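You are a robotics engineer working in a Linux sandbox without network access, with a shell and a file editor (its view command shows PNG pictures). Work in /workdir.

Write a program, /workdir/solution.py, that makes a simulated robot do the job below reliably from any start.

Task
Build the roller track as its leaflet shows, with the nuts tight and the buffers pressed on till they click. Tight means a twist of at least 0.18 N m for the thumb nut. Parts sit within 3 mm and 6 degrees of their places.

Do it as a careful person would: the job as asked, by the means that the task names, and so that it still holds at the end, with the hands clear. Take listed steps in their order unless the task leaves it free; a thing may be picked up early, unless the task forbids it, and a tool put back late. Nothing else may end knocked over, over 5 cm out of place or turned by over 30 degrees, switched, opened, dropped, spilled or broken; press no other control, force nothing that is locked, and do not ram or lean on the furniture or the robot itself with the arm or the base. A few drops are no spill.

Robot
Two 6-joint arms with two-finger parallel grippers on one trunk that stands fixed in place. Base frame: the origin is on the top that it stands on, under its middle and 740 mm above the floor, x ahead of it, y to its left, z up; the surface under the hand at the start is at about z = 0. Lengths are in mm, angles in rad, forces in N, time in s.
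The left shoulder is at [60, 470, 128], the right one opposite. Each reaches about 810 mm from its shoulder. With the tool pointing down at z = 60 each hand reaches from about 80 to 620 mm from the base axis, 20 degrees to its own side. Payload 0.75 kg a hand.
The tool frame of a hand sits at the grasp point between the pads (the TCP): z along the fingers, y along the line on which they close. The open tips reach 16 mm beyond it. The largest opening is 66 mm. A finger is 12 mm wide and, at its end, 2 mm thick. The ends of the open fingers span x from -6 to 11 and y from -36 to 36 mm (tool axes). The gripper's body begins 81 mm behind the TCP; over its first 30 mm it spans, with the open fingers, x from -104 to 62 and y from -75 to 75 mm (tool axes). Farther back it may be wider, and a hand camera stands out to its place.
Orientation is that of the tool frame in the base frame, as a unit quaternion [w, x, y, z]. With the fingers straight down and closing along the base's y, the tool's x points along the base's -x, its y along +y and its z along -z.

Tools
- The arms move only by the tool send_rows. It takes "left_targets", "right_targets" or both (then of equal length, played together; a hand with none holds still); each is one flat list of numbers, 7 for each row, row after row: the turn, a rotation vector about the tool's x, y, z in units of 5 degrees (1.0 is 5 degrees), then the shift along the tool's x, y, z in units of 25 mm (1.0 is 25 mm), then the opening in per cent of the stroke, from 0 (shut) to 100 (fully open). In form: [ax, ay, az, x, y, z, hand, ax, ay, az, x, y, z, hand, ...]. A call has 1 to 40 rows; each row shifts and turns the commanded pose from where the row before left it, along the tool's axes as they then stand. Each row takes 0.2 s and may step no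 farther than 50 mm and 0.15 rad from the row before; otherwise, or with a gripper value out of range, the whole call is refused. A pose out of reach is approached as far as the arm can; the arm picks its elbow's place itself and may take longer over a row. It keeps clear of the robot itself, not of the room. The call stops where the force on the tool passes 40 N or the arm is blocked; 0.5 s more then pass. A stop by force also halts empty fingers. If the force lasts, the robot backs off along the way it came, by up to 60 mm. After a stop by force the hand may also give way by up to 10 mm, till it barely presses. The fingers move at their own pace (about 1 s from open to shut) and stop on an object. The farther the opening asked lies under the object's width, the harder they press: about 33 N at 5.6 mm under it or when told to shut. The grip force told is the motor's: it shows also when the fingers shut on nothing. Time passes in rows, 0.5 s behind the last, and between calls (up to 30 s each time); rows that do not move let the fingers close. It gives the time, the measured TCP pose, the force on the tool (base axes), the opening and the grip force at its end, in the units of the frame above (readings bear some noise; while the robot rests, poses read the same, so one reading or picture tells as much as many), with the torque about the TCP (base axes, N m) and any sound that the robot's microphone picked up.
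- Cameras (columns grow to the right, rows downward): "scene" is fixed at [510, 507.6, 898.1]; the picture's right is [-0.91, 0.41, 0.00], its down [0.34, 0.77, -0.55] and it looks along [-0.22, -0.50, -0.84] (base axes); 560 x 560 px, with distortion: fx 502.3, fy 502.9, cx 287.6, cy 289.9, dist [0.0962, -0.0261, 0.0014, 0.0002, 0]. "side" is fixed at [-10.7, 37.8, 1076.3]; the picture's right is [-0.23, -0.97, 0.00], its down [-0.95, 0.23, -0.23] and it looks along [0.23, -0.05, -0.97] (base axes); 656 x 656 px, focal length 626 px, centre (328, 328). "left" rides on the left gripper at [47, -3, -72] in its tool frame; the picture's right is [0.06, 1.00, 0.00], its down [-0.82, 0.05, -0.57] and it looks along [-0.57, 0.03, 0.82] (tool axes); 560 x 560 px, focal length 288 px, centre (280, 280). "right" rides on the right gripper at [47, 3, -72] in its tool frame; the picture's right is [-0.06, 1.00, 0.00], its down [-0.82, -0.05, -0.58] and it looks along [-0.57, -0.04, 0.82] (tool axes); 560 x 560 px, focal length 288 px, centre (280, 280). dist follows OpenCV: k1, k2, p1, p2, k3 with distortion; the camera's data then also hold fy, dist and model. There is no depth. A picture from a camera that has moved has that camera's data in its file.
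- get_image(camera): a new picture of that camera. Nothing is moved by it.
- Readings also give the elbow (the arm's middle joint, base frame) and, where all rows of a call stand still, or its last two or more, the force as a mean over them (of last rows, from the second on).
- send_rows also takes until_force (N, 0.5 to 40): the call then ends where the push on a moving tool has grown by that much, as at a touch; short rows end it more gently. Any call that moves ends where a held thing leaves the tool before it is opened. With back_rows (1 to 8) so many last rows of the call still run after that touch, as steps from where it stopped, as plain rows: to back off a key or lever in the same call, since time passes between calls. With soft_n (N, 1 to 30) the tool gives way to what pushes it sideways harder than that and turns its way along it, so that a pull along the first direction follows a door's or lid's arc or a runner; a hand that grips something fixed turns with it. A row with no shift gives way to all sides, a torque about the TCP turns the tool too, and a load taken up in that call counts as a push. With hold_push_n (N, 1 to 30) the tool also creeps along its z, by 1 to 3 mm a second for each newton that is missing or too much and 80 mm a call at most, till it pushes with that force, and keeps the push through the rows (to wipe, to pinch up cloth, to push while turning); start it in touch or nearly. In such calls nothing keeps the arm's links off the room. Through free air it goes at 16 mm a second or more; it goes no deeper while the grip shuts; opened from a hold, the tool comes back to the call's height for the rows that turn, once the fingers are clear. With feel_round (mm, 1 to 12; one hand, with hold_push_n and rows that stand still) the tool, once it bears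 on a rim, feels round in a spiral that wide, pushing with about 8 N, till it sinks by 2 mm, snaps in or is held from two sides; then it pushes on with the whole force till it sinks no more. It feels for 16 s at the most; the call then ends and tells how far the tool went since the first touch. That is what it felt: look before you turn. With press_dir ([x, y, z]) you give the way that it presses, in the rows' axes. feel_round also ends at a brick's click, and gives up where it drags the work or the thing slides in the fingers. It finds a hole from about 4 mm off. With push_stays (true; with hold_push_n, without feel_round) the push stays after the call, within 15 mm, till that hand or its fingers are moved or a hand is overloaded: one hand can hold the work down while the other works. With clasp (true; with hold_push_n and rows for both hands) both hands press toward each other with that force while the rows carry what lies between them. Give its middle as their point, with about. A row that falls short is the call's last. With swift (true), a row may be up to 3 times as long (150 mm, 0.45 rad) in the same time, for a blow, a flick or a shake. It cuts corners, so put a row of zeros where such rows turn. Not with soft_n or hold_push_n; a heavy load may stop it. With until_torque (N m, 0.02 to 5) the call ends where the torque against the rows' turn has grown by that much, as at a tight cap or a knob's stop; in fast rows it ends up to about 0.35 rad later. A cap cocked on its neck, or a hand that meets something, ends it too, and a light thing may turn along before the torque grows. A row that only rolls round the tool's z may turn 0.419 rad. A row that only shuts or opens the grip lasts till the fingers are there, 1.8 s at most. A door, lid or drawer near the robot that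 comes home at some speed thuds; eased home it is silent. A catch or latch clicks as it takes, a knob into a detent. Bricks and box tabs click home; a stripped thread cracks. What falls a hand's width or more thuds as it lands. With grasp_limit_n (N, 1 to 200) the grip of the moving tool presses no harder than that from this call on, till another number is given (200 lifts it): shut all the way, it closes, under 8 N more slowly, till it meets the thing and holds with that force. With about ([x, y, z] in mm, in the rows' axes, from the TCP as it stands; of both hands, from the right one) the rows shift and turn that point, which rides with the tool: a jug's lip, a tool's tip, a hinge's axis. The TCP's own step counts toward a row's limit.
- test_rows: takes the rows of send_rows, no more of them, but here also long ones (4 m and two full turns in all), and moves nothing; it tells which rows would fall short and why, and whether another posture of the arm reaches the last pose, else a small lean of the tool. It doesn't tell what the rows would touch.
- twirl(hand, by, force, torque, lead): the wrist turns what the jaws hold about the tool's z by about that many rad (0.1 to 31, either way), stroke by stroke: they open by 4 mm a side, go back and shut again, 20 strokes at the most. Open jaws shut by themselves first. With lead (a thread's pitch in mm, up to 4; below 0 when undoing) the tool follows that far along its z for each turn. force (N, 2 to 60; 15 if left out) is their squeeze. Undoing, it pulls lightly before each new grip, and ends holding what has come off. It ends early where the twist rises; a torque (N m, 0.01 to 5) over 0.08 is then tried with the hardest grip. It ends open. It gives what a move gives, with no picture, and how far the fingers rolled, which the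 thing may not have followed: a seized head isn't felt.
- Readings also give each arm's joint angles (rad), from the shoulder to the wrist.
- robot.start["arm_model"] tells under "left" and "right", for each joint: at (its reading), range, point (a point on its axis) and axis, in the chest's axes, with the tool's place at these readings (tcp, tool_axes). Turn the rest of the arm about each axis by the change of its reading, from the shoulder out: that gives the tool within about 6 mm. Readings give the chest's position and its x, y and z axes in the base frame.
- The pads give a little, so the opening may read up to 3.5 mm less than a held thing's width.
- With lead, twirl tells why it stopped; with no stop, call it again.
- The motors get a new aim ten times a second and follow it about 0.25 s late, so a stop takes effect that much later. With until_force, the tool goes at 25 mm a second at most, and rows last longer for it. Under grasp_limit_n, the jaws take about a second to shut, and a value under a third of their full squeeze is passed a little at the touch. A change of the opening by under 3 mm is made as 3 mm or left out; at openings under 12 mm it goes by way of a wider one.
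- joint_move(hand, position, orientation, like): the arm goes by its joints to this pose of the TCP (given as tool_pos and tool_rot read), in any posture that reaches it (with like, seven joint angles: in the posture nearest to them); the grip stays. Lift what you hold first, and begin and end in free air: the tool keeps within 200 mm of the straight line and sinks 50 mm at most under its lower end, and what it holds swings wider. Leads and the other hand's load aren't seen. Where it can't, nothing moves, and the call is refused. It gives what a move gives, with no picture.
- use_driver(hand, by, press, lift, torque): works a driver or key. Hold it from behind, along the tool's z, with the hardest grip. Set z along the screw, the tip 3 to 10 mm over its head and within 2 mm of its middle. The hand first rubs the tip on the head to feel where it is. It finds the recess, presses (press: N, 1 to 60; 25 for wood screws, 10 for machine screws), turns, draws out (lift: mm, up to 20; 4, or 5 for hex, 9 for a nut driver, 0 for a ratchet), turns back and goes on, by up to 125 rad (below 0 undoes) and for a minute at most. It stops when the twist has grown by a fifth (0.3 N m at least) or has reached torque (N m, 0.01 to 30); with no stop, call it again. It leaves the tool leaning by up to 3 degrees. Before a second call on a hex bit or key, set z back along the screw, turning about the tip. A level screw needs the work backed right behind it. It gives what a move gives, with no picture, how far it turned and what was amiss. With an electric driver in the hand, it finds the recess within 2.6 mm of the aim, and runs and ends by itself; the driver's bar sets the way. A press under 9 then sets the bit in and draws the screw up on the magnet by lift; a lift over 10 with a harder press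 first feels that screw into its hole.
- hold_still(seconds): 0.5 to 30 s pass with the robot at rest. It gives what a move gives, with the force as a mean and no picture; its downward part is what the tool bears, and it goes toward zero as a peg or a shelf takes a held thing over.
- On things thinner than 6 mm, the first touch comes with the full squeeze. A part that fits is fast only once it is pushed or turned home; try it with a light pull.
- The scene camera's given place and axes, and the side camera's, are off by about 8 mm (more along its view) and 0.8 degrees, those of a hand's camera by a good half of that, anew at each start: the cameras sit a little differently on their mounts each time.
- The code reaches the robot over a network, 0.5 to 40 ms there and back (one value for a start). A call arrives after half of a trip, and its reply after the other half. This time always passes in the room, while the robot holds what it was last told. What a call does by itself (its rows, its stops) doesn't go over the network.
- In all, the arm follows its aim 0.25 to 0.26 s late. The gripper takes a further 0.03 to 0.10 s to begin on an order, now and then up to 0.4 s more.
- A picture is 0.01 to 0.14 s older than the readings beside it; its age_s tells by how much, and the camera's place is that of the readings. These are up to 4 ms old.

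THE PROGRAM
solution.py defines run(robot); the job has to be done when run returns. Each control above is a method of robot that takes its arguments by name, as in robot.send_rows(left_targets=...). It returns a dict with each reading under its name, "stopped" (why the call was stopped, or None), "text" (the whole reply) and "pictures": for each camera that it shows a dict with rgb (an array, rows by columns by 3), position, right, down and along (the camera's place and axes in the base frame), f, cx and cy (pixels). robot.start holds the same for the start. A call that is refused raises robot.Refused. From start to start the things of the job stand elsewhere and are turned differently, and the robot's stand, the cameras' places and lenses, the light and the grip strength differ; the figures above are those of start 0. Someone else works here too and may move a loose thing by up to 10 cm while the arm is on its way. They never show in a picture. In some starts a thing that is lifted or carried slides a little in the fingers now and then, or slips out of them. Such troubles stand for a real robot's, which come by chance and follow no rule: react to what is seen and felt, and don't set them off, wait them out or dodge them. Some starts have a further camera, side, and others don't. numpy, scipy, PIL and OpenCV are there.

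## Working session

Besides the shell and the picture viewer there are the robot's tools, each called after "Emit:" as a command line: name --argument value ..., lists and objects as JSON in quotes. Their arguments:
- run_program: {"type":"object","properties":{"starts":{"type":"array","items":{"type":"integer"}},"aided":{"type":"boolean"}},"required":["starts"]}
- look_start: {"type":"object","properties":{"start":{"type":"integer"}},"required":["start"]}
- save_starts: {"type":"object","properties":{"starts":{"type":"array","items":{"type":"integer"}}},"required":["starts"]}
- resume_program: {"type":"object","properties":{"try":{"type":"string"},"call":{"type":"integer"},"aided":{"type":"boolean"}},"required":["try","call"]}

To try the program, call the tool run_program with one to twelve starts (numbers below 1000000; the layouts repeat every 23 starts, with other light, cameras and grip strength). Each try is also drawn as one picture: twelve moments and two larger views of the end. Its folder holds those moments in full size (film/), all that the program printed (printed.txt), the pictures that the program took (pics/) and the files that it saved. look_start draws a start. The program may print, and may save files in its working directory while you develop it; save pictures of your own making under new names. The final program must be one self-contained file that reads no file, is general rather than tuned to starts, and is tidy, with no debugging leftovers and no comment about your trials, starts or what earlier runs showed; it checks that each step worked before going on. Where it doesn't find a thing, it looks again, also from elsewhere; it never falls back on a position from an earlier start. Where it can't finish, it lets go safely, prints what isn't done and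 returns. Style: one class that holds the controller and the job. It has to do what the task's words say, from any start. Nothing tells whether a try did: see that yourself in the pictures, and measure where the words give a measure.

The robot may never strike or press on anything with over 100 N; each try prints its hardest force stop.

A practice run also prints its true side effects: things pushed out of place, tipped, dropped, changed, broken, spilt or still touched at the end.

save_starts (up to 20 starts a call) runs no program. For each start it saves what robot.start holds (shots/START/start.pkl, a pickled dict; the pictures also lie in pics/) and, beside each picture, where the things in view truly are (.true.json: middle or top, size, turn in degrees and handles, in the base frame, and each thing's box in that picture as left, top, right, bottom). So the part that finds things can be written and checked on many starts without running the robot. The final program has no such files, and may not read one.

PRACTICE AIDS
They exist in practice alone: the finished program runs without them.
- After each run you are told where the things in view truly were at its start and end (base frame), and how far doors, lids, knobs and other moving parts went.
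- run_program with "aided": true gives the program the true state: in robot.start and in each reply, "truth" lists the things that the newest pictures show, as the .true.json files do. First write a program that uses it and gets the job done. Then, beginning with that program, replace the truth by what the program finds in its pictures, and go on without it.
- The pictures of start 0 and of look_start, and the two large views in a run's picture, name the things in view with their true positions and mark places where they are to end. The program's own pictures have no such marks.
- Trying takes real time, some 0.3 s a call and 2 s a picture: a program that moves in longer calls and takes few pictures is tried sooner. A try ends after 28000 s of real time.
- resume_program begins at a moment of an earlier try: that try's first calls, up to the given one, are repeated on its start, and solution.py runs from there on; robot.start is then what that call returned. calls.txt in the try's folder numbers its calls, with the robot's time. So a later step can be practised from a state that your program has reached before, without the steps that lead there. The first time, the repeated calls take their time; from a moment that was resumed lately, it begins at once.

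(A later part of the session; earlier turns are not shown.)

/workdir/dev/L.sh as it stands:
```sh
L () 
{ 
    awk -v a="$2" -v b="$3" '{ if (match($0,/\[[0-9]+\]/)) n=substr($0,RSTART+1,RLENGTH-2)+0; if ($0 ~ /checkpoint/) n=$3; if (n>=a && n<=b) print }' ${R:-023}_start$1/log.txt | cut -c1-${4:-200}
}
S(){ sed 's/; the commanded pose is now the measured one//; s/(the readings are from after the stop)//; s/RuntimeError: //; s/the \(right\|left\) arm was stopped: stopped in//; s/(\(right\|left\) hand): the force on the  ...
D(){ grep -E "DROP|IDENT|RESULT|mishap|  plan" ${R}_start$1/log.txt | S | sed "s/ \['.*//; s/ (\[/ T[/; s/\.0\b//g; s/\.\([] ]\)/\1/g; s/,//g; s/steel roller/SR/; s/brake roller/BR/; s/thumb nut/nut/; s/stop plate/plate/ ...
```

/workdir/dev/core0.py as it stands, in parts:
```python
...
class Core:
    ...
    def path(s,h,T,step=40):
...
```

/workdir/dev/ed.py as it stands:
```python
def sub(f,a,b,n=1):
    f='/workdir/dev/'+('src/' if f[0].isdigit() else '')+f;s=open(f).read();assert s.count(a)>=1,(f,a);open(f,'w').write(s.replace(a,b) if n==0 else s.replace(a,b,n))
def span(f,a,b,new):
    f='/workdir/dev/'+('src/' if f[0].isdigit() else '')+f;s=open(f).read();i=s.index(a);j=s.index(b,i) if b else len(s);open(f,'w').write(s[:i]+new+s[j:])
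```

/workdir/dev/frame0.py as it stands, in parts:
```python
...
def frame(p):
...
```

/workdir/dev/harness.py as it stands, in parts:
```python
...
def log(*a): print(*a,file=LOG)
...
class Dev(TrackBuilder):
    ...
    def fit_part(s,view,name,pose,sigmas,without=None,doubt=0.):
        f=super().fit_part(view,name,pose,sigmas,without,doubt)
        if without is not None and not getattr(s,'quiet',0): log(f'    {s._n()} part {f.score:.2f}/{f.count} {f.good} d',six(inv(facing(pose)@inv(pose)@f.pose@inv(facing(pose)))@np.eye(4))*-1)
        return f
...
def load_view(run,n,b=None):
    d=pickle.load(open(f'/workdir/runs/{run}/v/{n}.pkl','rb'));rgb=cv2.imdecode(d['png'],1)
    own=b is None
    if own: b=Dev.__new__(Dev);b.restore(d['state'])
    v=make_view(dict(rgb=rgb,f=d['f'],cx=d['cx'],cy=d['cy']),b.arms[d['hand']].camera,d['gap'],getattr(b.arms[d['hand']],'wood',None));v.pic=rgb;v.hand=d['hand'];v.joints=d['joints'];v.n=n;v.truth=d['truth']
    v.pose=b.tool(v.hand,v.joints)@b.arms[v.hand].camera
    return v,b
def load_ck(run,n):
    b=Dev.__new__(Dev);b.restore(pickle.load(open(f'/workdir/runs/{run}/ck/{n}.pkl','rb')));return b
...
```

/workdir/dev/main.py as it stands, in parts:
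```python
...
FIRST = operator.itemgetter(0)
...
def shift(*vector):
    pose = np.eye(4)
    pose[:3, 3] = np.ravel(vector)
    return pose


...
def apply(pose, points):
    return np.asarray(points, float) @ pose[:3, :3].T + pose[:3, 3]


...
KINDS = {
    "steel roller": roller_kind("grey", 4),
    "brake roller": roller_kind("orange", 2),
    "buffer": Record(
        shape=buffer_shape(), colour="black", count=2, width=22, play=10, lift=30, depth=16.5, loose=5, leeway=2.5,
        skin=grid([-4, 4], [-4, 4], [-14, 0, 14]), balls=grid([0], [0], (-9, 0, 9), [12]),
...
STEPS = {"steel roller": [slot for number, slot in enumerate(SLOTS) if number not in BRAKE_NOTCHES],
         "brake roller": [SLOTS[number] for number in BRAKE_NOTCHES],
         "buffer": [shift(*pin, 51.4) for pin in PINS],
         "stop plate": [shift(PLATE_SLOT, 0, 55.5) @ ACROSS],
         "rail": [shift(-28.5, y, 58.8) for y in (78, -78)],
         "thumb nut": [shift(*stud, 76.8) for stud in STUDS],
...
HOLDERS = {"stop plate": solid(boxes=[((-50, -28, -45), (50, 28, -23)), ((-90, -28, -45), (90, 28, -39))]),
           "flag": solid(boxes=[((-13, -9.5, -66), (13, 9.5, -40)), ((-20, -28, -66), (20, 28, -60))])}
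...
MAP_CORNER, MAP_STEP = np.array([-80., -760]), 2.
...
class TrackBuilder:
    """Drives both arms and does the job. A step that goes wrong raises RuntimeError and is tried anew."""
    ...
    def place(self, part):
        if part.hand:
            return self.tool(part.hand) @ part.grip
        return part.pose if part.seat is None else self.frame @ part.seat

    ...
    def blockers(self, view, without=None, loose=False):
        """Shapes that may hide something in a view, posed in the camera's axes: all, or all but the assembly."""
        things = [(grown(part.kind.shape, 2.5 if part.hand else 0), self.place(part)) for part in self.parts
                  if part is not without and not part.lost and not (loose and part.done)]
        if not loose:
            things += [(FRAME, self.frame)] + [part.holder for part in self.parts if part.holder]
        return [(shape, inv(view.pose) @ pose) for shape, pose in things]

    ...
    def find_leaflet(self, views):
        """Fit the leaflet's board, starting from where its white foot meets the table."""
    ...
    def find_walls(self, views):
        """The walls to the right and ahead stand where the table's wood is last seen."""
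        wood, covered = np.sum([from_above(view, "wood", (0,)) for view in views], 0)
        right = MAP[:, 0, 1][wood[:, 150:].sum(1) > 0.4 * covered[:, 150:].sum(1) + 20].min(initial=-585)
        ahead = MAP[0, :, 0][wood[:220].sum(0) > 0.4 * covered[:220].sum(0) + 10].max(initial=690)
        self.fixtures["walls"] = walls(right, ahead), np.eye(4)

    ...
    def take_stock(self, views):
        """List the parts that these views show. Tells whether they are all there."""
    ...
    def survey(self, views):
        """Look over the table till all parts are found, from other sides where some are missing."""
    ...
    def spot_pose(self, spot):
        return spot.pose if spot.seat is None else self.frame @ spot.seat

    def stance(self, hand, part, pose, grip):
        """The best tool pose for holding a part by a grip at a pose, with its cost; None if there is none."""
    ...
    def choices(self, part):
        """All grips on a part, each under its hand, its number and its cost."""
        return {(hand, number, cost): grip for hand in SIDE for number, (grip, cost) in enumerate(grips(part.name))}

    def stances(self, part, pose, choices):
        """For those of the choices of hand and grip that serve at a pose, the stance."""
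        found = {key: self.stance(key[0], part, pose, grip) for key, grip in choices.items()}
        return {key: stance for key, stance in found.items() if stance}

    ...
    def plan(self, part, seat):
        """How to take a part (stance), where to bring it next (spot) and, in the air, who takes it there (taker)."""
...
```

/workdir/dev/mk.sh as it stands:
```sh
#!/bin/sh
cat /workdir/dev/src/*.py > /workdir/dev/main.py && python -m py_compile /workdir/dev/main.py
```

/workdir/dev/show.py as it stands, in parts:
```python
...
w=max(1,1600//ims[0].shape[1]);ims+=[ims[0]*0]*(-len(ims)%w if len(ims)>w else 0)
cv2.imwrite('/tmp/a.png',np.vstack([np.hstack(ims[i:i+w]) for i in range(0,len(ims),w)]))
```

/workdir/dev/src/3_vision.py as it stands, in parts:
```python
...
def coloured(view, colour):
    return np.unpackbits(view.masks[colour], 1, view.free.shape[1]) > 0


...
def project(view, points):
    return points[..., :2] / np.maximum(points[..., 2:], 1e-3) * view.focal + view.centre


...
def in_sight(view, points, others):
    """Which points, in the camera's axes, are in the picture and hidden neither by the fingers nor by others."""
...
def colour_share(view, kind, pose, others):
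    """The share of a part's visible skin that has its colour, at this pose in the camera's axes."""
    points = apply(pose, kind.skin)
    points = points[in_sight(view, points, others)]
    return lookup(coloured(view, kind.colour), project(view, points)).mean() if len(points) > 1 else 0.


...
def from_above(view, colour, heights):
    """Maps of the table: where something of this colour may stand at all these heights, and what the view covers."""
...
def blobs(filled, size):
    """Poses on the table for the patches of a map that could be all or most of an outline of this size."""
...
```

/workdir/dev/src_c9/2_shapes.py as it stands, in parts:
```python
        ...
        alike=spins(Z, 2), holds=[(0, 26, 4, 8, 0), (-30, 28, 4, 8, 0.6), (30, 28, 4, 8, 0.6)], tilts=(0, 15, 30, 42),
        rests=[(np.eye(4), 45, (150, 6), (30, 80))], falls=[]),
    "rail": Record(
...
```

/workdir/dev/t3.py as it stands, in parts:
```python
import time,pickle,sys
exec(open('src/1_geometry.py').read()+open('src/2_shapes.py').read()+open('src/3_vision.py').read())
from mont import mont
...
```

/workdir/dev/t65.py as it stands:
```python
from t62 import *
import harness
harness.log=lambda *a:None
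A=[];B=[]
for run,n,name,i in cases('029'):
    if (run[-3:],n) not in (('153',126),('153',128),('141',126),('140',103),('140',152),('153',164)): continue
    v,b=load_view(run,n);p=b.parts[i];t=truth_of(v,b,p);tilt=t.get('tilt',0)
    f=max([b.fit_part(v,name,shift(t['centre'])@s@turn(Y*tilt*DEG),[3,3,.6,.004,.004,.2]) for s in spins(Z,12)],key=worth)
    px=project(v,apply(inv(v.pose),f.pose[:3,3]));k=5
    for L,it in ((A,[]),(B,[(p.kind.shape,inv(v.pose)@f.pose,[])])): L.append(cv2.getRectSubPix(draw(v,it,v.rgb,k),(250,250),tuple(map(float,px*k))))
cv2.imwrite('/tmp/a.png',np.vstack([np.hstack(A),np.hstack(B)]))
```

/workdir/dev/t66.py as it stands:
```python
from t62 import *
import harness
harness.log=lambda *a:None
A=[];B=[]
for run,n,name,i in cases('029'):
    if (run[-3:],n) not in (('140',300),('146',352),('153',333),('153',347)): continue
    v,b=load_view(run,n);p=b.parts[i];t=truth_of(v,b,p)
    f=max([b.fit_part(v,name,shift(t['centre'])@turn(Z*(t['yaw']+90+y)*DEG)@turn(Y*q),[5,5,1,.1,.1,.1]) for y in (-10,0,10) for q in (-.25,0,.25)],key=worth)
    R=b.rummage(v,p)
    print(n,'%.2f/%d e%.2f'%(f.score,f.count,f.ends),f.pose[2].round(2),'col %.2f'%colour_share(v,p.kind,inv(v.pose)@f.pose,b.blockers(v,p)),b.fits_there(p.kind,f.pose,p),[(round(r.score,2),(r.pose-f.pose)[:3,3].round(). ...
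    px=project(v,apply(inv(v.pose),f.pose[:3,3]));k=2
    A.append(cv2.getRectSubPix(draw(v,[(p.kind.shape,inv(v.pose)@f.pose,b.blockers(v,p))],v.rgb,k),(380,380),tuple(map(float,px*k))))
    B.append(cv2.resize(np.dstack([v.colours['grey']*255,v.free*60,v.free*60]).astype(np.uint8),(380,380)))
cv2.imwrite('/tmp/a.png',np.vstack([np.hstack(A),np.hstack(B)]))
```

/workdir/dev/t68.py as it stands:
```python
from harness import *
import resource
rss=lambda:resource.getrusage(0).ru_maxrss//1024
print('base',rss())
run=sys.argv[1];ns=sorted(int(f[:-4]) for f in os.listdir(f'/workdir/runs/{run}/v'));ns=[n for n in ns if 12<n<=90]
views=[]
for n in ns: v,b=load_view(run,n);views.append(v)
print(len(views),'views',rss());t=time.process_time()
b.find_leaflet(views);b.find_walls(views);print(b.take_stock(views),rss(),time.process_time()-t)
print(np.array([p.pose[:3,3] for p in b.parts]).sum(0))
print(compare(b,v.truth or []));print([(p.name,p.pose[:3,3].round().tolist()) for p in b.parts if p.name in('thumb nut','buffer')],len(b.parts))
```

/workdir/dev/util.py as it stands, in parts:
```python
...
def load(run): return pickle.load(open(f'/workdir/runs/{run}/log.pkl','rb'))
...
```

```bash
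cd /workdir/dev; export OMP_NUM_THREADS=1; sed -i 's/^for n in ns: v,b=load_view(run,n);/b=load_view(run,ns[-1])[1]\nfor n in ns[1:]: v,b=load_view(run,n,b);/' t68.py; sed -i 's/v\.rgb/v.pic/g' t62.py t65.py t66.py; python t68.py 031_start185 | head -5; cd ../runs; . ../dev/L.sh; R=031; for s in 184 186 187 188 189 191 192 193 194 195; do echo == $s; grep -B3 mishap 031_start$s/log.txt | S | cut -c1-170 | sed "s/'build:[0-9]*', //; s/'advance:[0-9]*', //"; done
```

```text
base 88
28 views 174
False 220 16.266798754
[ 4768.8  -1254.58   252.82]
frame[ 2.7 -0.6  0. ] roller[ 2.7 -0.3  0. ] roller[2.2 0.2 0. ] roller[1.4 0.1 0.4] roller[-80.8 -29.8   0. ] roller[ 1.9 -0.   0.2] roller[1.2 0.5 0.7] rail[ 3.  -0.6 -0.3] rail[ 3.  -0.5 -0.1] plateNone flag[ 2.6 -0.2 -0.4] buffer[ 2.2  0.9 -0.1] nut[ 2.4 -1.1  0. ] nut[ 2.7 -1.   0.1] buffer[ 1.8 -0.   0. ] nut[ 2.8 -0.4  0.1]
== 184
    [318] settle 5x miss [-0.4 -0.1  0.2] rot [ 0.2 -0.5  0. ] F [1.3, -1.0, 1.5]
    [320] grip 0.89/40 d [ 2.6  0.1 -7.5 -0.4  0.7 -0.7] w 18.6 in frame [131.9  29.2  72.6]
    [320] frame 0.86/168 d [-0.   0.1  0.4  0.1 -0.  -0.1]
  !! mishap [320] the buffer or the frame has shifted ['set_in:1644', 'sense_held:1617']
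--
  plan buffer at [ 311. -154.   72.] right cost 4.0 tilt 60 direct
    [323] grip 0.91/43 d [-1.9 -0.2  6.   0.  -5.8  0.1] w 20.9 in frame [124.5  37.5  89.7]
    [323] frame 0.85/169 d [ 0.1  0.  -0.2 -0.1 -0.   0. ]
  !! mishap [323] the buffer or the frame has shifted ['set_in:1639', 'sense_held:1617']
== 186
== checkpoint 267 t=500.7 buffer
  plan buffer at [ 266. -287.   11.] right cost 5.1 tilt 52 direct
    [271] part 0.11/58 False d [ -2.5 -20.5  10.2  -0.3   0.1  -7.4]
  !! mishap [271] the buffer isn't where it was ['pick:1573', 'grasp:1549', 'sense_part:1497']
== 187
    [514] roll 3.50 False twist 0.01 lag 0.015 w 24.6 nut z [85.8]
    [517] frame 0.84/242 d [ 0.  -0.8 -0.2 -0.   0.3 -0.2]
    [517] part 0.52/46 False d [14.5 -4.1  6.8 -0.6  0.7 -0. ]
  !! mishap [520] the thumb nut isn't where it was ['leave:1759', 'push_home:1674', 'screw_on:1728', 'centre_on:1736', 'sense_part:1497']
--
    [542] settle 1x miss [-0.8  0.7  0.8] rot [0. 0. 0.] F [0.5, 0.8, 1.7]
    [543] part 0.76/68 True d [-0.2  0.7  1.5  0.1  0.2  0.3]
    [547] settle 4x miss [-0.   0.1  2.1] rot [0.5 0.  0.2] F [0.5, 0.9, 2.1]
  !! mishap [549] the thumb nut can't be set down as it is held ['set_in:1624']
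== 188
    [198] settle 1x miss [-0.5 -0.6 -0.5] rot [-0.1  0.  -0.1] F [0.7, -0.4, 1.9]
    [199] part 0.93/56 True d [-0.   0.4  0.2  0.1  0.  -0. ]
    [201] settle 2x miss [-0.1  0.3  0.8] rot [-0.1 -0.2  0.2] F [1.0, -0.3, 2.3]
  !! mishap [203] the brake roller can't be set down as it is held ['set_in:1624']
--
    [288] part 0.88/56 True d [ 0.1 -0.2  0.6 -0.  -0.  -0. ]
    [289] settle 1x miss [0.4 0.1 3. ] rot [-0.2 -0.4 -0.3] F [1.7, -0.4, 1.1]
    [290] part 0.06/55 False d [-0.7 -0.4  0.8  0.   0.   1.5]
  !! mishap [290] the buffer isn't where it was ['pick:1573', 'grasp:1549', 'sense_part:1497']
== 189
    [446] frame 0.85/195 d [ 0.3 -0.  -0.2  0.1  0.  -0.2]
    [446] part 0.87/44 True d [ 2.5 -0.6 -0.3  0.1  0.   0.3]
    [446] SITS stop plate False [-2.3  1.3 -0.3]
  !! mishap [446] the stop plate isn't home ['leave:1773']
== 191
    [606] settle 8x miss [-0.6  3.6  2.5] rot [ 0.6 -0.9 -0.5] F [-1.5, -2.2, -1.3]
    [608] grip 0.83/41 d [ 4.1 -0.1 -0.4 -0.3 20.3  0. ] w 24.2 in frame [73.8 80.  84.8]
    [608] frame 0.81/221 d [-0.2 -0.1 -0.3  0.   0.2 -0. ]
  !! mishap [608] the thumb nut or the frame has shifted ['set_in:1644', 'sense_held:1617']
== 192
== checkpoint 301 t=584.9 buffer
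  plan buffer at [ 194. -377.   11.] right cost 8.4 tilt 60 direct
    [303] part 0.20/55 False d [-28.7  -6.8   3.7   0.    0.    7.1]
  !! mishap [303] the buffer isn't where it was ['pick:1573', 'grasp:1549', 'sense_part:1497']
--
    [688] settle 2x miss [-0.2  0.3  1.1] rot [ 0.5 -0.7 -0.1] F [-0.5, -1.3, -1.1]
    [690] grip 0.91/40 d [ 4.1  0.2 -0.6 -0.1 14.5 -0. ] w 24.3 in frame [-114.4  -75.6   88.4]
    [690] frame 0.79/82 d [ 0.8 -0.4  0.2 -0.1  0.  -0.2]
  !! mishap [690] the thumb nut or the frame has shifted ['set_in:1644', 'sense_held:1617']
== 193
    [373] home False F [-6.1, -9.9, 36.5] h 0.6
    [377] frame 0.91/518 d [-0.1  0.1 -0.   0.   0.   0. ]
    [377] part 0.89/58 True d [-0.8 -3.   3.  -0.1  0.3  0.2]
  !! mishap [377] the buffer isn't home ['leave:1773']
--
    [692] frame 0.85/209 d [-0.4 -0.3  0.1 -0.1 -0.   0.1]
    [694] grip 0.92/40 d [-0.2 -0.   0.1 -0.   1.4  0. ] w 24.2 in frame [66.  78.  86.3]
    [694] frame 0.83/204 d [ 0.1  0.2  0.1  0.  -0.  -0. ]
  !! mishap [695] the thumb nut won't go in ['set_in:1650']
== 194
    [427] part 0.98/62 True d [ 0.1  0.   0.1  0.  -0.   0. ]
    [433] settle 6x miss [ 0.2  0.6 -0.8] rot [ 0.3  0.7 -0.2] F [-4.4, 4.7, -0.2]
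  [436] send_rows {} STOPPED stopped in row 1 (left hand): the held thing left the tool []
  !! mishap [436]  row 1 (left hand): the held thing left the tool ['set_in:1626', 'travel:1018', 'ease:933', 'send:906']
--
    [669] part 0.88/58 True d [-0.3 -0.2  0.1 -0.   0.  -0. ]
    [672] settle 3x miss [0.2 0.1 2.3] rot [ 0.4 -0.3 -0.2] F [0.3, 0.1, 1.5]
  [675] send_rows {} STOPPED stopped in row 1 (right hand): the held thing left the tool []
  !! mishap [675]  row 1 (right hand): the held thing left the tool ['set_in:1626', 'travel:1018', 'ease:933', 'send:906']
== 195
    [877] grip 0.88/39 d [ 0.2 -0.  -0.3 -0.   0.3  0. ] w 24.3 in frame [61.7 77.5 94.8]
    [877] frame 0.79/194 d [-0.5  0.2  0.2  0.   0.  -0. ]
  [883] send_rows {} STOPPED stopped in row 2  at 40 N  []
  !! mishap [883]  row 2  at 40 N  ['set_in:1640', 'settle:967', 'move:958', 'send:906']
== checkpoint 883 t=1728.2 thumb nut
  plan thumb nut at [79. 19. 88.] left cost 5.2 tilt 10 via [330.   0.   9.]
    [885] grip 0.80/43 d [ 3.2 -0.1 -1.2  0.1 13.1 -0. ] w 24.2 in frame [  50.7 -169.4   46.3]
  !! mishap [885] the thumb nut or the frame has shifted ['set_in:1628', 'sense_held:1617']
```

```bash
cd /workdir/dev; export OMP_NUM_THREADS=1; cat > t69.py <<'E'
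from harness import *
run=sys.argv[1];name=sys.argv[2];P=np.array(eval(sys.argv[3]),float);ns=sorted(int(f[:-4]) for f in os.listdir(f'/workdir/runs/{run}/v'));ns=[n for n in ns if 14<n<=90]
b=load_view(run,ns[-1])[1];b.fixtures.pop('unseen',0);tiles=[];K=KINDS[name]
for n in ns:
    v,_=load_view(run,n,b);c=apply(inv(v.pose),P[None])
    if not in_sight(v,c,[])[0]: continue
    u=project(v,c)[0];out=[]
    for lying,h,size,hs in K.rests:
        m=from_above(v,K.colour,hs)[0]
        for s in blobs(m,size):
            if norm(s[:2,3]-P[:2])<50:
                pose=shift(Z*h)@s@lying;f=b.fit_part(v,name,pose,[3,3,.6,.004,.004,.02]);out.append('%s %.2f/%d e%.2f %s'%((f.pose[:2,3]-P[:2]).round(),f.score,f.count,f.ends,f.good))
    print(n,v.hand,u.round(),round(norm(c)),np.round(v.wood,2),out)
    im=v.pic.copy();e=cv2.morphologyEx(coloured(v,K.colour).astype(np.uint8),cv2.MORPH_GRADIENT,np.ones((2,2),np.uint8))>0;im[e]=(0,255,0);cv2.putText(im,str(n),(5,30),0,1,(255,255,255),2);tiles.append((norm(c),im))
t=[x[1] for x in sorted(tiles,key=FIRST)[:6]];t+=[t[0]*0]*(6-len(t));cv2.imwrite('/tmp/a.png',cv2.resize(np.vstack([np.hstack(t[:3]),np.hstack(t[3:])]),None,fx=.7,fy=.7,interpolation=cv2.INTER_AREA)[:,:,::-1])
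E
python t69.py 031_start185 "stop plate" 401,-332,45
```

```text
20 right [203. 465.] 428 [ 0.2   4.61 -0.35] []
48 left [146. 389.] 425 [ 0.22  4.3  -0.37] []
54 left [357. 392.] 497 [ 0.22  4.3  -0.37] []
57 left [372. 449.] 453 [ 0.22  4.3  -0.37] []
63 left [363. 469.] 444 [ 0.22  4.3  -0.37] []
80 right [237. 110.] 256 [ 0.2   4.61 -0.35] []
84 right [406. 177.] 271 [ 0.2   4.61 -0.35] []
88 right [371. 362.] 316 [ 0.2   4.61 -0.35] []
```

View /tmp/a.png

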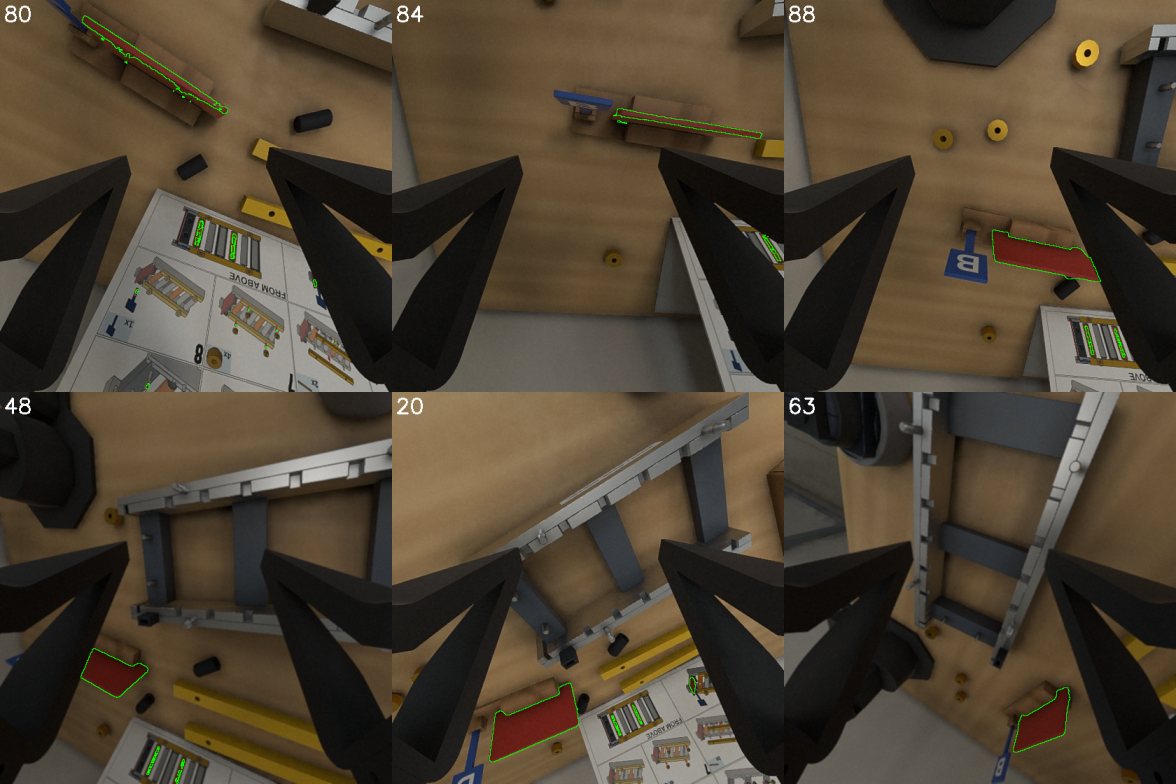

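```bash
cd /workdir/dev; export OMP_NUM_THREADS=1; cat > /tmp/q.py <<'E'
import sys;sys.path.insert(0,'/workdir/dev')
from harness import *
for n in (80,84,88):
    v,b=load_view('031_start185',n)
    for hs in ((30,),(80,),(30,80)):
        m=from_above(v,'red',hs)[0].astype(np.uint8)
        print(n,hs,[((MAP_CORNER+np.array(r[0])*2).round(),(np.sort(r[1])*2+2).round()) for r in map(cv2.minAreaRect,cv2.findContours(m,0,2)[0]) if max(r[1])>15],v.pose[:3,3].round())
print([t for t in v.truth if 'plate' in t['name']])
E
python /tmp/q.py | cut -c1-250
```

```text
80 (30,) [(array([ 564., -166.]), array([ 8., 38.])), (array([ 395., -346.]), array([ 14., 184.]))] [ 440. -278.  292.]
80 (80,) [(array([ 404., -333.]), array([ 12., 149.]))] [ 440. -278.  292.]
80 (30, 80) [] [ 440. -278.  292.]
84 (30,) [(array([ 398., -311.]), array([ 11., 185.]))] [ 414. -433.  297.]
84 (80,) [(array([ 402., -334.]), array([  9., 151.]))] [ 414. -433.  297.]
84 (30, 80) [] [ 414. -433.  297.]
88 (30,) [(array([ 561., -165.]), array([ 5., 40.])), (array([ 576., -210.]), array([ 7., 74.])), (array([ 417., -322.]), array([ 58., 181.]))] [ 245. -437.  298.]
88 (80,) [(array([ 515., -252.]), array([ 6., 58.])), (array([ 385., -344.]), array([ 48., 148.]))] [ 245. -437.  298.]
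88 (30, 80) [(array([ 397., -341.]), array([ 21., 139.]))] [ 245. -437.  298.]
[{'name': 'stop plate', 'centre': [399.0, -332.0, 45.0], 'size': [150.0, 6.0, 78.0], 'yaw': -97.0, 'tilt': 0, 'foot_top_z': [6.0, 84.0]}]
```

```bash
cd /workdir/dev; export OMP_NUM_THREADS=1; python - <<'E'
from ed import *
sub('2_shapes.py','rests=[(np.eye(4), 45, (150, 6), (30, 80))], falls=[]),','rests=[(np.eye(4), 45, (150, 6), heights) for heights in ((30, 80), (25, 83), (78, 83))], falls=[]),')
E
sh mk.sh; python t69.py 031_start185 "stop plate" 401,-332,45; python t69.py 031_start185 "steel roller" 396,308,22
```

```text
20 right [203. 465.] 428 [ 0.2   4.61 -0.35] []
48 left [146. 389.] 425 [ 0.22  4.3  -0.37] []
54 left [357. 392.] 497 [ 0.22  4.3  -0.37] []
57 left [372. 449.] 453 [ 0.22  4.3  -0.37] []
63 left [363. 469.] 444 [ 0.22  4.3  -0.37] []
80 right [237. 110.] 256 [ 0.2   4.61 -0.35] ['[ 1. -1.] 0.85/60 e0.81 False']
84 right [406. 177.] 271 [ 0.2   4.61 -0.35] ['[ 0. -1.] 0.84/64 e0.75 False']
88 right [371. 362.] 316 [ 0.2   4.61 -0.35] ['[-0. -1.] 0.83/69 e0.72 True']
32 right [237. 477.] 619 [ 0.2   4.61 -0.35] []
67 left [285. 206.] 278 [ 0.22  4.3  -0.37] ['[1. 1.] 0.55/77 e0.71 False']
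```

View /tmp/a.png

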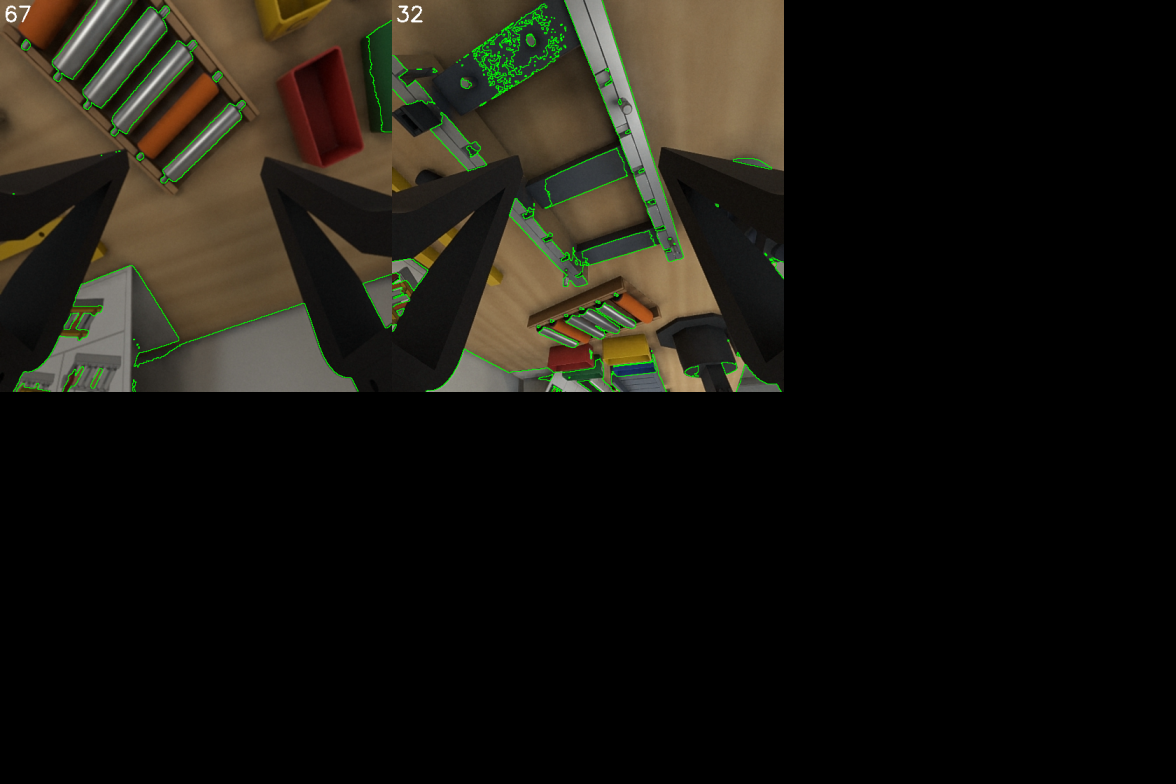

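```bash
cd /workdir/dev; export OMP_NUM_THREADS=1; for d in ../runs/02[3678]_* ../runs/029_* ../runs/03*; do [ -f $d/log.txt ] && grep -m1 checkpoint $d/log.txt | awk -v d=$d '{ if ($3>95) print d,$3; else print "one round"}'; done | sort | uniq -c
cat > t70.py <<'E'
"""survey support: number of good sightings for each true part, and false ones"""
from harness import *
import multiprocessing as mp,harness
def one(run):
    run=os.path.basename(run)
    try:
        ns=sorted(int(f[:-4]) for f in os.listdir(f'/workdir/runs/{run}/v'));ck=min([90]+[int(f[:-4]) for f in glob.glob1(f'/workdir/runs/{run}/ck','*')]);ns=[n for n in ns if 14<n<=ck]
        b=load_view(run,ns[-1])[1];views=[load_view(run,n,b)[0] for n in ns]
    except Exception as e: return run,None
    rec=[];o=b.fit_part
    def fp(view,name,pose,sig,without=None,doubt=0.):
        f=o(view,name,pose,sig,without,doubt);oth=b.blockers(view)+([(HOLDERS[name],inv(view.pose)@pose)] if name in HOLDERS else [])
        rec.append((name,view.n,f.pose[:3,3],f.score,f.count,f.ends,colour_share(view,KINDS[name],inv(view.pose)@f.pose,oth),f.good));return f
    b.fit_part=fp;b.find_leaflet(views);b.find_walls(views);ok=b.take_stock(views)
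    T={(t['name'],tuple(t['centre'])) for v in views for t in v.truth or []}
    return run,(ok,rec,sorted(T),[(p.name,p.pose[:3,3]) for p in b.parts])
if __name__=='__main__':
    runs=sorted(r for p in sys.argv[1:] for r in glob.glob(f'/workdir/runs/{p}*'))
    pickle.dump(dict(mp.Pool(2).map(one,runs,1)),open('/tmp/survey.pkl','wb'))
E
timeout 570 python t70.py 026 027 028 029 030 031; ls -la /tmp/survey.pkl
```

```text
      1 ../runs/023_start56 111
      1 ../runs/023_start61 110
      1 ../runs/023_start63 135
      1 ../runs/026_start70 110
      1 ../runs/026_start79 110
      1 ../runs/026_start84 111
      1 ../runs/026_start86 134
      1 ../runs/029_start141 114
      1 ../runs/029_start153 114
      1 ../runs/030_start176 114
     45 one round
-rw-r--r-- 1 agent agent 1073666 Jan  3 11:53 /tmp/survey.pkl/workdir/dev/t70.py:7: DeprecationWarning: glob.glob1 is deprecated and will be removed in Python 3.15. Use glob.glob and pass a directory to its root_dir argument instead.
  ns=sorted(int(f[:-4]) for f in os.listdir(f'/workdir/runs/{run}/v'));ck=min([90]+[int(f[:-4]) for f in glob.glob1(f'/workdir/runs/{run}/ck','*')]);ns=[n for n in ns if 14<n<=ck]
/workdir/dev/t70.py:7: DeprecationWarning: glob.glob1 is deprecated and will be removed in Python 3.15. Use glob.glob and pass a directory to its root_dir argument instead.
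  ns=sorted(int(f[:-4]) for f in os.listdir(f'/workdir/runs/{run}/v'));ck=min([90]+[int(f[:-4]) for f in glob.glob1(f'/workdir/runs/{run}/ck','*')]);ns=[n for n in ns if 14<n<=ck]
```

```bash
cd /workdir/dev; cat > t71.py <<'E'
import pickle,numpy as np,collections
from numpy.linalg import norm
D=pickle.load(open('/tmp/survey.pkl','rb'));H=collections.defaultdict(collections.Counter);F=collections.defaultdict(list)
for run,d in D.items():
    if not d: continue
    ok,rec,T,parts=d
    if not T: continue
    U=[]
    for n,c in T:
        if 'frame' not in n and all(norm(np.subtract(c,u[1]))>8 for u in U): U.append((n,c))
    for n,c in U:
        r=[x for x in rec if x[0] in n and norm(x[2]-c)<14];g=len({x[1] for x in r if x[7]});H[n][min(g,4)]+=1
        if not g: print(run[1:].replace('_start',' '),ok,n,c[:2],['%.2f/%d e%.2f c%.2f'%x[3:7] for x in r][:4])
    for x in rec:
        if not any(x[0] in n and norm(x[2]-c)<14 for n,c in U) and x[3]>.5 and x[4]>=24: F[x[0]].append((run[-3:],*x[2][:2].round(),*np.round(x[3:7],2),x[7]))
for n in H: print(n,sorted(H[n].items()))
for n in F:
    if 'nut' in n: continue
    print(n,len(F[n]),sum(f[-1] for f in F[n]),[' '.join(map(str,f)) for f in sorted(F[n],key=lambda f:-f[3]-f[6]/3)[:4]])
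E
python t71.py
```

```text
26 84 False route flag (366.0, -575.0) []
27 109 False route flag (377.0, -550.0) ['0.55/64 e0.55 c0.22']
27 94 False route flag (426.0, -444.0) []
27 94 False stop plate (423.0, -337.0) []
27 94 False thumb nut (336.0, -425.0) []
27 94 False thumb nut (525.0, -489.0) []
27 94 False thumb nut (612.0, -388.0) []
27 96 False route flag (421.0, -418.0) []
27 96 False rubber buffer (419.0, -523.0) []
27 96 False rubber buffer (498.0, -406.0) []
27 96 False stop plate (395.0, -314.0) []
27 98 False route flag (426.0, -440.0) []
27 98 False rubber buffer (335.0, -562.0) []
29 140 False thumb nut (612.0, -388.0) []
29 141 False stop plate (469.0, -330.0) ['0.77/60 e0.75 c0.64', '0.77/60 e0.75 c0.64', '0.70/56 e0.73 c0.61', '0.70/52 e0.70 c0.69']
29 153 False route flag (365.0, -575.0) []
30 176 False route flag (365.0, -575.0) []
31 185 False steel roller (394.0, 308.0) ['0.55/77 e0.72 c1.00']
brake roller [(1, 6), (2, 18), (3, 23), (4, 61)]
guide rail [(3, 3), (4, 105)]
route flag [(0, 7), (1, 6), (2, 17), (3, 21), (4, 3)]
rubber buffer [(0, 3), (1, 2), (2, 10), (3, 10), (4, 83)]
steel roller [(0, 1), (1, 13), (2, 23), (3, 81), (4, 98)]
stop plate [(0, 3), (1, 12), (2, 20), (3, 18), (4, 1)]
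thumb nut [(0, 4), (1, 2), (2, 5), (3, 8), (4, 144)]
rail 719 2 ['191 431.0 11.0 0.85 80.0 0.26 1.0 False', 't84 475.0 -95.0 0.84 38.0 0.28 1.0 False', '146 415.0 -2.0 0.84 78.0 0.12 1.0 False', '169 416.0 8.0 0.84 75.0 0.24 1.0 False']
stop plate 129 23 ['188 388.0 -302.0 0.88 45.0 0.56 1.0 True', 't96 384.0 -287.0 0.85 68.0 0.47 1.0 True', '169 422.0 -408.0 0.84 63.0 0.49 0.97 True', '169 422.0 -408.0 0.84 63.0 0.49 0.97 True']
steel roller 225 62 ['188 276.0 311.0 0.85 39.0 0.52 1.0 True', 't98 527.0 240.0 0.84 44.0 0.33 1.0 False', '176 187.0 215.0 0.82 27.0 0.56 1.0 True', '184 238.0 280.0 0.82 50.0 0.67 1.0 True']
brake roller 84 20 ['187 384.0 273.0 0.82 57.0 0.76 0.91 True', '128 447.0 210.0 0.8 64.0 0.72 0.82 True', '146 207.0 205.0 0.76 52.0 0.63 0.89 True', 't72 384.0 272.0 0.74 62.0 0.66 0.91 True']
flag 128 18 ['191 431.0 -426.0 0.83 58.0 0.33 1.0 True', '122 430.0 -423.0 0.81 54.0 0.44 1.0 True', '122 431.0 -412.0 0.79 56.0 0.62 1.0 True', '191 431.0 -413.0 0.78 57.0 0.5 1.0 True']
buffer 118 5 ['128 375.0 390.0 0.89 33.0 0.9 0.88 True', '187 136.0 -133.0 0.7 29.0 0.63 1.0 True', 't99 376.0 313.0 0.72 36.0 0.57 0.8 True', '164 136.0 -135.0 0.62 30.0 0.66 1.0 False']
```

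```bash
cd /workdir/runs; for f in 02[13678]_*/log.txt 031*/log.txt; do awk -v f=$f '/^  plan/{p=$0} /held thing left|slipped out/ && /mishap/{match($0,/\[[0-9]+\]/); n=substr($0,RSTART,RLENGTH); match($0,/row [0-9]+/); r=substr($0,RSTART,RLENGTH); s=$0; gsub(/.*advance:[0-9]*.,/,"",s); gsub(/:[0-9]*.,?/,"",s); print substr(f,2,2),substr(f,10,3),n,r,substr(p,7,42),s}' $f; done | tr -d "'" | tr -s ' '; ls -d 02[13678]_* 031* | wc -l
```

```text
21 23/ [219] row 7 brake roller at [192. 285. 22.] left cos set_in travel send]
21 23/ [230] row 5 brake roller at [190. 289. 27.] left cos pick move send]
21 23/ [244] row 11 brake roller at [190. 289. 26.] left cos set_in travel send]
21 23/ [431] buffer at [150. -90. 12.] right cost 4.9 set_in sense_held check_hold]
21 34/ [278] row 4 buffer at [ 511. -275. 12.] right cost set_in settle move send]
23 56/ [279] row 9 buffer at [ 158. -242. 12.] right cost set_in travel send]
23 57/ [508] row 6 rail at [458. -47. 9.] right cost 1.7 t set_in travel send]
23 62/ [687] row 1 thumb nut at [ 337. -445. 9.] right co set_in travel ease send]
23 68/ [718] row 6 thumb nut at [154. -44. 9.] left cost 1 set_in travel send]
28 128 [128] row 5 steel roller at [362. 182. 22.] left cos pick move send]
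28 128 [279] row 7 brake roller at [450. 186. 22.] left cos set_in travel send]
28 128 [643] row 7 thumb nut at [ 281. -422. 9.] right co set_in travel send]
28 128 [867] row 1 thumb nut at [105. -61. 9.] left cost 1 set_in travel ease send]
28 129 [617] row 5 thumb nut at [ 139. -340. 9.] right co pick move send]
31 194 [436] row 1 rail at [389. 82. 9.] left cost 1.2 ti set_in travel ease send]
31 194 [675] row 1 thumb nut at [ 217. -243. 9.] right co set_in travel ease send]
64
```

```bash
cd /workdir/dev; export OMP_NUM_THREADS=1; sed -n '/^def gripper_balls/,/^def /p' main.py; sed -n '/^def finger_hulls/,/^def /p' main.py | head -30; grep -n "^PAD\|^FINGER\|^STROKE" main.py; cat > t72.py <<'E'
"""planner on the 'no way' states of drills"""
from harness import *
import harness,re,multiprocessing as mp
harness.log=lambda *a:None
def cases(pre):
    out=[]
    for run in sorted(glob.glob(f'/workdir/runs/{pre}*')):
        if not os.path.exists(run+'/log.txt'): continue
        L=open(run+'/log.txt').read().split('\n');run=os.path.basename(run);seen=[]
        for a,c in zip(L,L[1:]):
            m=re.match(r'== checkpoint (\d+) .*cpu=\d+ (.*)',a)
            if m and 'no way' in c:
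                b=load_ck(run,int(m[1]));name=m[2];seat=next((s for s in STEPS[name] if not any(p.done and np.allclose(p.seat,s) for p in b.parts)))
                cand=[i for i,p in enumerate(b.parts) if p.name==name and not p.done and not p.lost and (p.hand or np.ndim(p.doubt))]
                for i in cand:
                    P=b.place(b.parts[i])
                    if all(norm(P[:3,3]-q)>12 for q in seen): seen.append(P[:3,3]);out.append((run,int(m[1]),i,seat))
    return out
def one(c):
    run,n,i,seat=c;b=load_ck(run,n);p=b.parts[i];P=b.place(p);t0=time.time();h=f'{run[-3:]}/{n}/{i} {p.name[:7]} {P[:3,3].round()} {P[2,:3].round(1)} {p.hand or ""}'.replace('. ',' ').replace('.]',']')
    try: Q=TrackBuilder.plan(b,p,seat);r=f'-> {Q.stance.hand} {Q.cost:.1f} {"direct" if Q.spot.seat is seat else b.spot_pose(Q.spot)[:3,3].round()}'
    except RuntimeError: r=f'NO starts {len(b.stances(p,P,b.choices(p)))} ends {len(b.stances(p,b.frame@seat,b.choices(p)))}'
    return re.sub(' +',' ',f'{h} {r} {time.time()-t0:.0f}s')
if __name__=='__main__':
    C=[c for c in cases(sys.argv[1]) if len(sys.argv)<3 or any(k in load_ck(*c[:2]).parts[c[2]].name for k in sys.argv[2:])]
    for r in mp.Pool(2).imap(one,C): print(r,flush=True)
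E
timeout 570 python t72.py 030
```

```text
def gripper_balls(gap):
    """Balls (x, y, z, radius) in the tool's axes that cover the gripper; those of its body include a margin."""
    balls = []
    for z in (16, 12, 8, 3, -3, -10, -18, -27, -37, -46, -55, -64):
        back, front, inner, outer = (np.interp(-z, (-16, 37, 52, 73), ends) for ends in
                                     ((-1.5, -22, -29, -23), (9, 20, 27, 25), (0, 5.5, 7, 7), (2.4, 25, 31, 32)))
        balls += [(x, side * (gap / 2 + y), z, (16 - z) / 20) for side in (1, -1) for y in (inner, outer)
                  for x in np.linspace(back, front, 3 if z > -5 else 5)]
    balls += [(x, y, -87, 20) for x in (-18, 14) for y in np.linspace(-60, 60, 7)]
    balls += [(55, 0, -85, 16), (36, 0, -86, 10), (-50, 0, -122, 18), (-12, 0, -120, 36), (-10, 0, -160, 45)]
    balls += [(x, y, z, 20) for x, z in ((-78, -118), (-100, -106), (-104, -122)) for y in (-14, 14)]
    return np.array(balls + [(0, 0, -HAND, 48)])


def finger_outline(gap):
def finger_hulls(gap):
    """Corners of convex pieces that hide what lies behind the fingers."""
    blade = [(9, 0, 16), (-1.5, 0, 16), (9, 2.4, 16), (-1.5, 2.4, 16),
             (-27, 6.8, -52), (-27, 30, -52), (19.5, 25, -37), (18.5, 5.5, -37)]
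    root = [(x, y, z) for x, z in ((19, -37), (25, -42), (28, -52), (24, -78), (-22, -78), (-26, -55))
            for y in (6.5, 33)]
    return [(np.array(piece) + Y * gap / 2) * (1, side, 1) for piece in (blade, root) for side in (1, -1)]


def apart(balls, others):
97:STROKE = 66.
98:PAD = np.array([4., 0, 8])                             # the middle of the pads, in the tool's axes
163/114/5 steel r [325 214 31] [ 0.2 0.9 -0.5] NO starts 0 ends 10 1s
163/314/6 brake r [295 242 22] [-0 0 1] NO starts 0 ends 10 2s
163/497/2 stop pl [ 335 -263 24] [-0 -0.8 0.6] NO starts 0 ends 21 1s
163/596/0 rail [446 -23 11] [-0 1 0] NO starts 0 ends 32 1s
163/614/0 rail [454 -25 2] [ 0.1 -0.9 -0.4] NO starts 0 ends 32 1s
163/921/7 thumb n [ 260 -149 12] [-1 -0 -0] NO starts 0 ends 1 1s
164/250/7 brake r [395 131 12] [ 0 -0 1] NO starts 0 ends 5 2s
164/399/9 buffer [ 250 -135 12] [ 0.4 -0.9 0 ] NO starts 0 ends 60 13s
164/626/2 stop pl [ 528 -308 15] [-0 -0.9 0.4] NO starts 0 ends 21 1s
164/740/1 rail [430 -72 8] [ 0 -0 -1] NO starts 0 ends 32 1s
164/831/0 rail [344 13 56] [ 0.2 0 -1 ] NO starts 0 ends 31 1s
164/964/8 thumb n [ 437 -214 8] [ 0 -0 -1] NO starts 0 ends 1 1s
164/1051/7 thumb n [185 -41 13] [-1 -0 0] NO starts 0 ends 1 1s
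164/1203/7 thumb n [ 333 -160 12] [-1 0 0] NO starts 0 ends 1 1s
164/1357/5 flag [ 430 -457 2] [ 0 1 -0] NO starts 0 ends 18 0s
169/125/4 steel r [332 6 27] [0.2 0.8 0.6] NO starts 0 ends 10 2s
169/530/2 stop pl [ 419 -424 43] [ 0 0 -1] NO starts 0 ends 21 1s
169/599/1 rail [400 -60 9] [-0 -0 1] NO starts 0 ends 28 2s
169/622/1 rail [428 -63 -10] [-0 0.9 -0.5] NO starts 0 ends 28 1s
169/659/1 rail [ 106 -203 49] [-0 -1 0] right NO starts 2 ends 28 18s
169/690/0 rail [295 -60 49] [-0.1 0 -1 ] NO starts 0 ends 28 1s
169/866/9 thumb n [234 -4 10] [ 0 -0 -1] NO starts 0 ends 1 1s
169/944/9 thumb n [259 6 123] [-0.2 -0.9 0.4] NO starts 0 ends 1 0s
169/1024/11 thumb n [ 172 -208 10] [ 0 -0 -1] NO starts 0 ends 1 1s
169/1207/6 flag [ 459 -223 1] [ 0 -1 -0] NO starts 0 ends 18 1s
170/444/2 stop pl [ 366 -323 43] [ 0 -0 -1] NO starts 0 ends 21 1s
170/509/0 rail [350 -26 42] [-0.2 -1 0.2] NO starts 0 ends 30 1s
170/611/0 rail [449 -70 40] [-0 1 -0.1] right NO starts 0 ends 30 28s
170/682/11 thumb n [451 -1 54] [1 0 0.1] right NO starts 12 ends 1 25s
176/262/7 brake r [241 65 14] [-0 0 1] NO starts 0 ends 5 3s
176/448/2 stop pl [ 286 -424 2] [-0 1 -0] NO starts 0 ends 21 1s
176/577/0 rail [367 -72 42] [ 0 -1 -0] right NO starts 2 ends 30 22s
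176/825/10 thumb n [ 276 -345 15] [1 0.1 0.1] -> right 8.4 [450. 0. 13.] 8s
176/825/11 thumb n [121 69 9] [-0 0 -1] NO starts 0 ends 2 1s
176/951/11 thumb n [ 525 -379 10] [ 0 0 -1] NO starts 0 ends 2 1s
176/1147/7 flag [ 395 -357 2] [-0 -1 0] NO starts 0 ends 18 1s
```

```bash
cd /workdir/runs; for f in 02[13678]_*/log.txt 031*/log.txt; do awk -v f=$f '/^  plan/{ if (e) {match($0,/\[[^]]*\]/); print e, "->", substr($0,RSTART,RLENGTH); e=""}; match($0,/plan [^]]*\]/); p=substr($0,RSTART+5,RLENGTH-5)} /held thing left|slipped out/ && /mishap/{match($0,/row [0-9]+/); r=substr($0,RSTART,RLENGTH); e=substr(f,10,3) " " r " " p}' $f; done | tr -d "'." | tr -s ' '; sed -n '/^def paced/,/^def /p' ../dev/main.py
```

```text
23/ row 7 brake roller at [192 285 22] -> [190 289 27]
23/ row 5 brake roller at [190 289 27] -> [190 289 26]
23/ row 11 brake roller at [190 289 26] -> [250 179 14]
23/ buffer at [150 -90 12] -> [ 252 -199 12]
34/ row 4 buffer at [ 511 -275 12] -> [363 -97 11]
56/ row 9 buffer at [ 158 -242 12] -> [ 97 -174 12]
57/ row 6 rail at [458 -47 9] -> [424 -34 9]
62/ row 1 thumb nut at [ 337 -445 9] -> [ 336 -446 9]
68/ row 6 thumb nut at [154 -44 9] -> [152 -39 9]
128 row 5 steel roller at [362 182 22] -> [361 183 22]
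128 row 7 brake roller at [450 186 22] -> [449 189 22]
128 row 7 thumb nut at [ 281 -422 9] -> [ 325 -378 9]
128 row 1 thumb nut at [105 -61 9] -> [104 -59 9]
129 row 5 thumb nut at [ 139 -340 9] -> [ 152 -342 9]
194 row 1 rail at [389 82 9] -> [392 82 9]
194 row 1 thumb nut at [ 217 -243 9] -> [ 217 -245 9]
def paced(hand, postures):
    """The postures of a leg at which rows end: gently at both ends, and within a row's limits."""
    poses = [forward(hand, joints) for joints in postures]
    steps = [untwist(inv(one) @ two) for one, two in zip(poses, poses[1:])]
    rows = np.cumsum([0] + [max(norm(step[:3]) / 40, norm(step[3:]) / 0.135, 1e-6) for step in steps])
    if rows[-1] < 0.01:
        return []
    marks = np.cumsum([0.5] + [1] * int(rows[-1]) + [0.5, 0.2])
    return np.transpose([np.interp(marks / marks[-1] * rows[-1], rows, angles) for angles in np.transpose(postures)])


# -------------------------------------------------------------------------------------------------------- shapes

def solid(lines=(), rings=(), boxes=(), drums=(), fillet=None):
```

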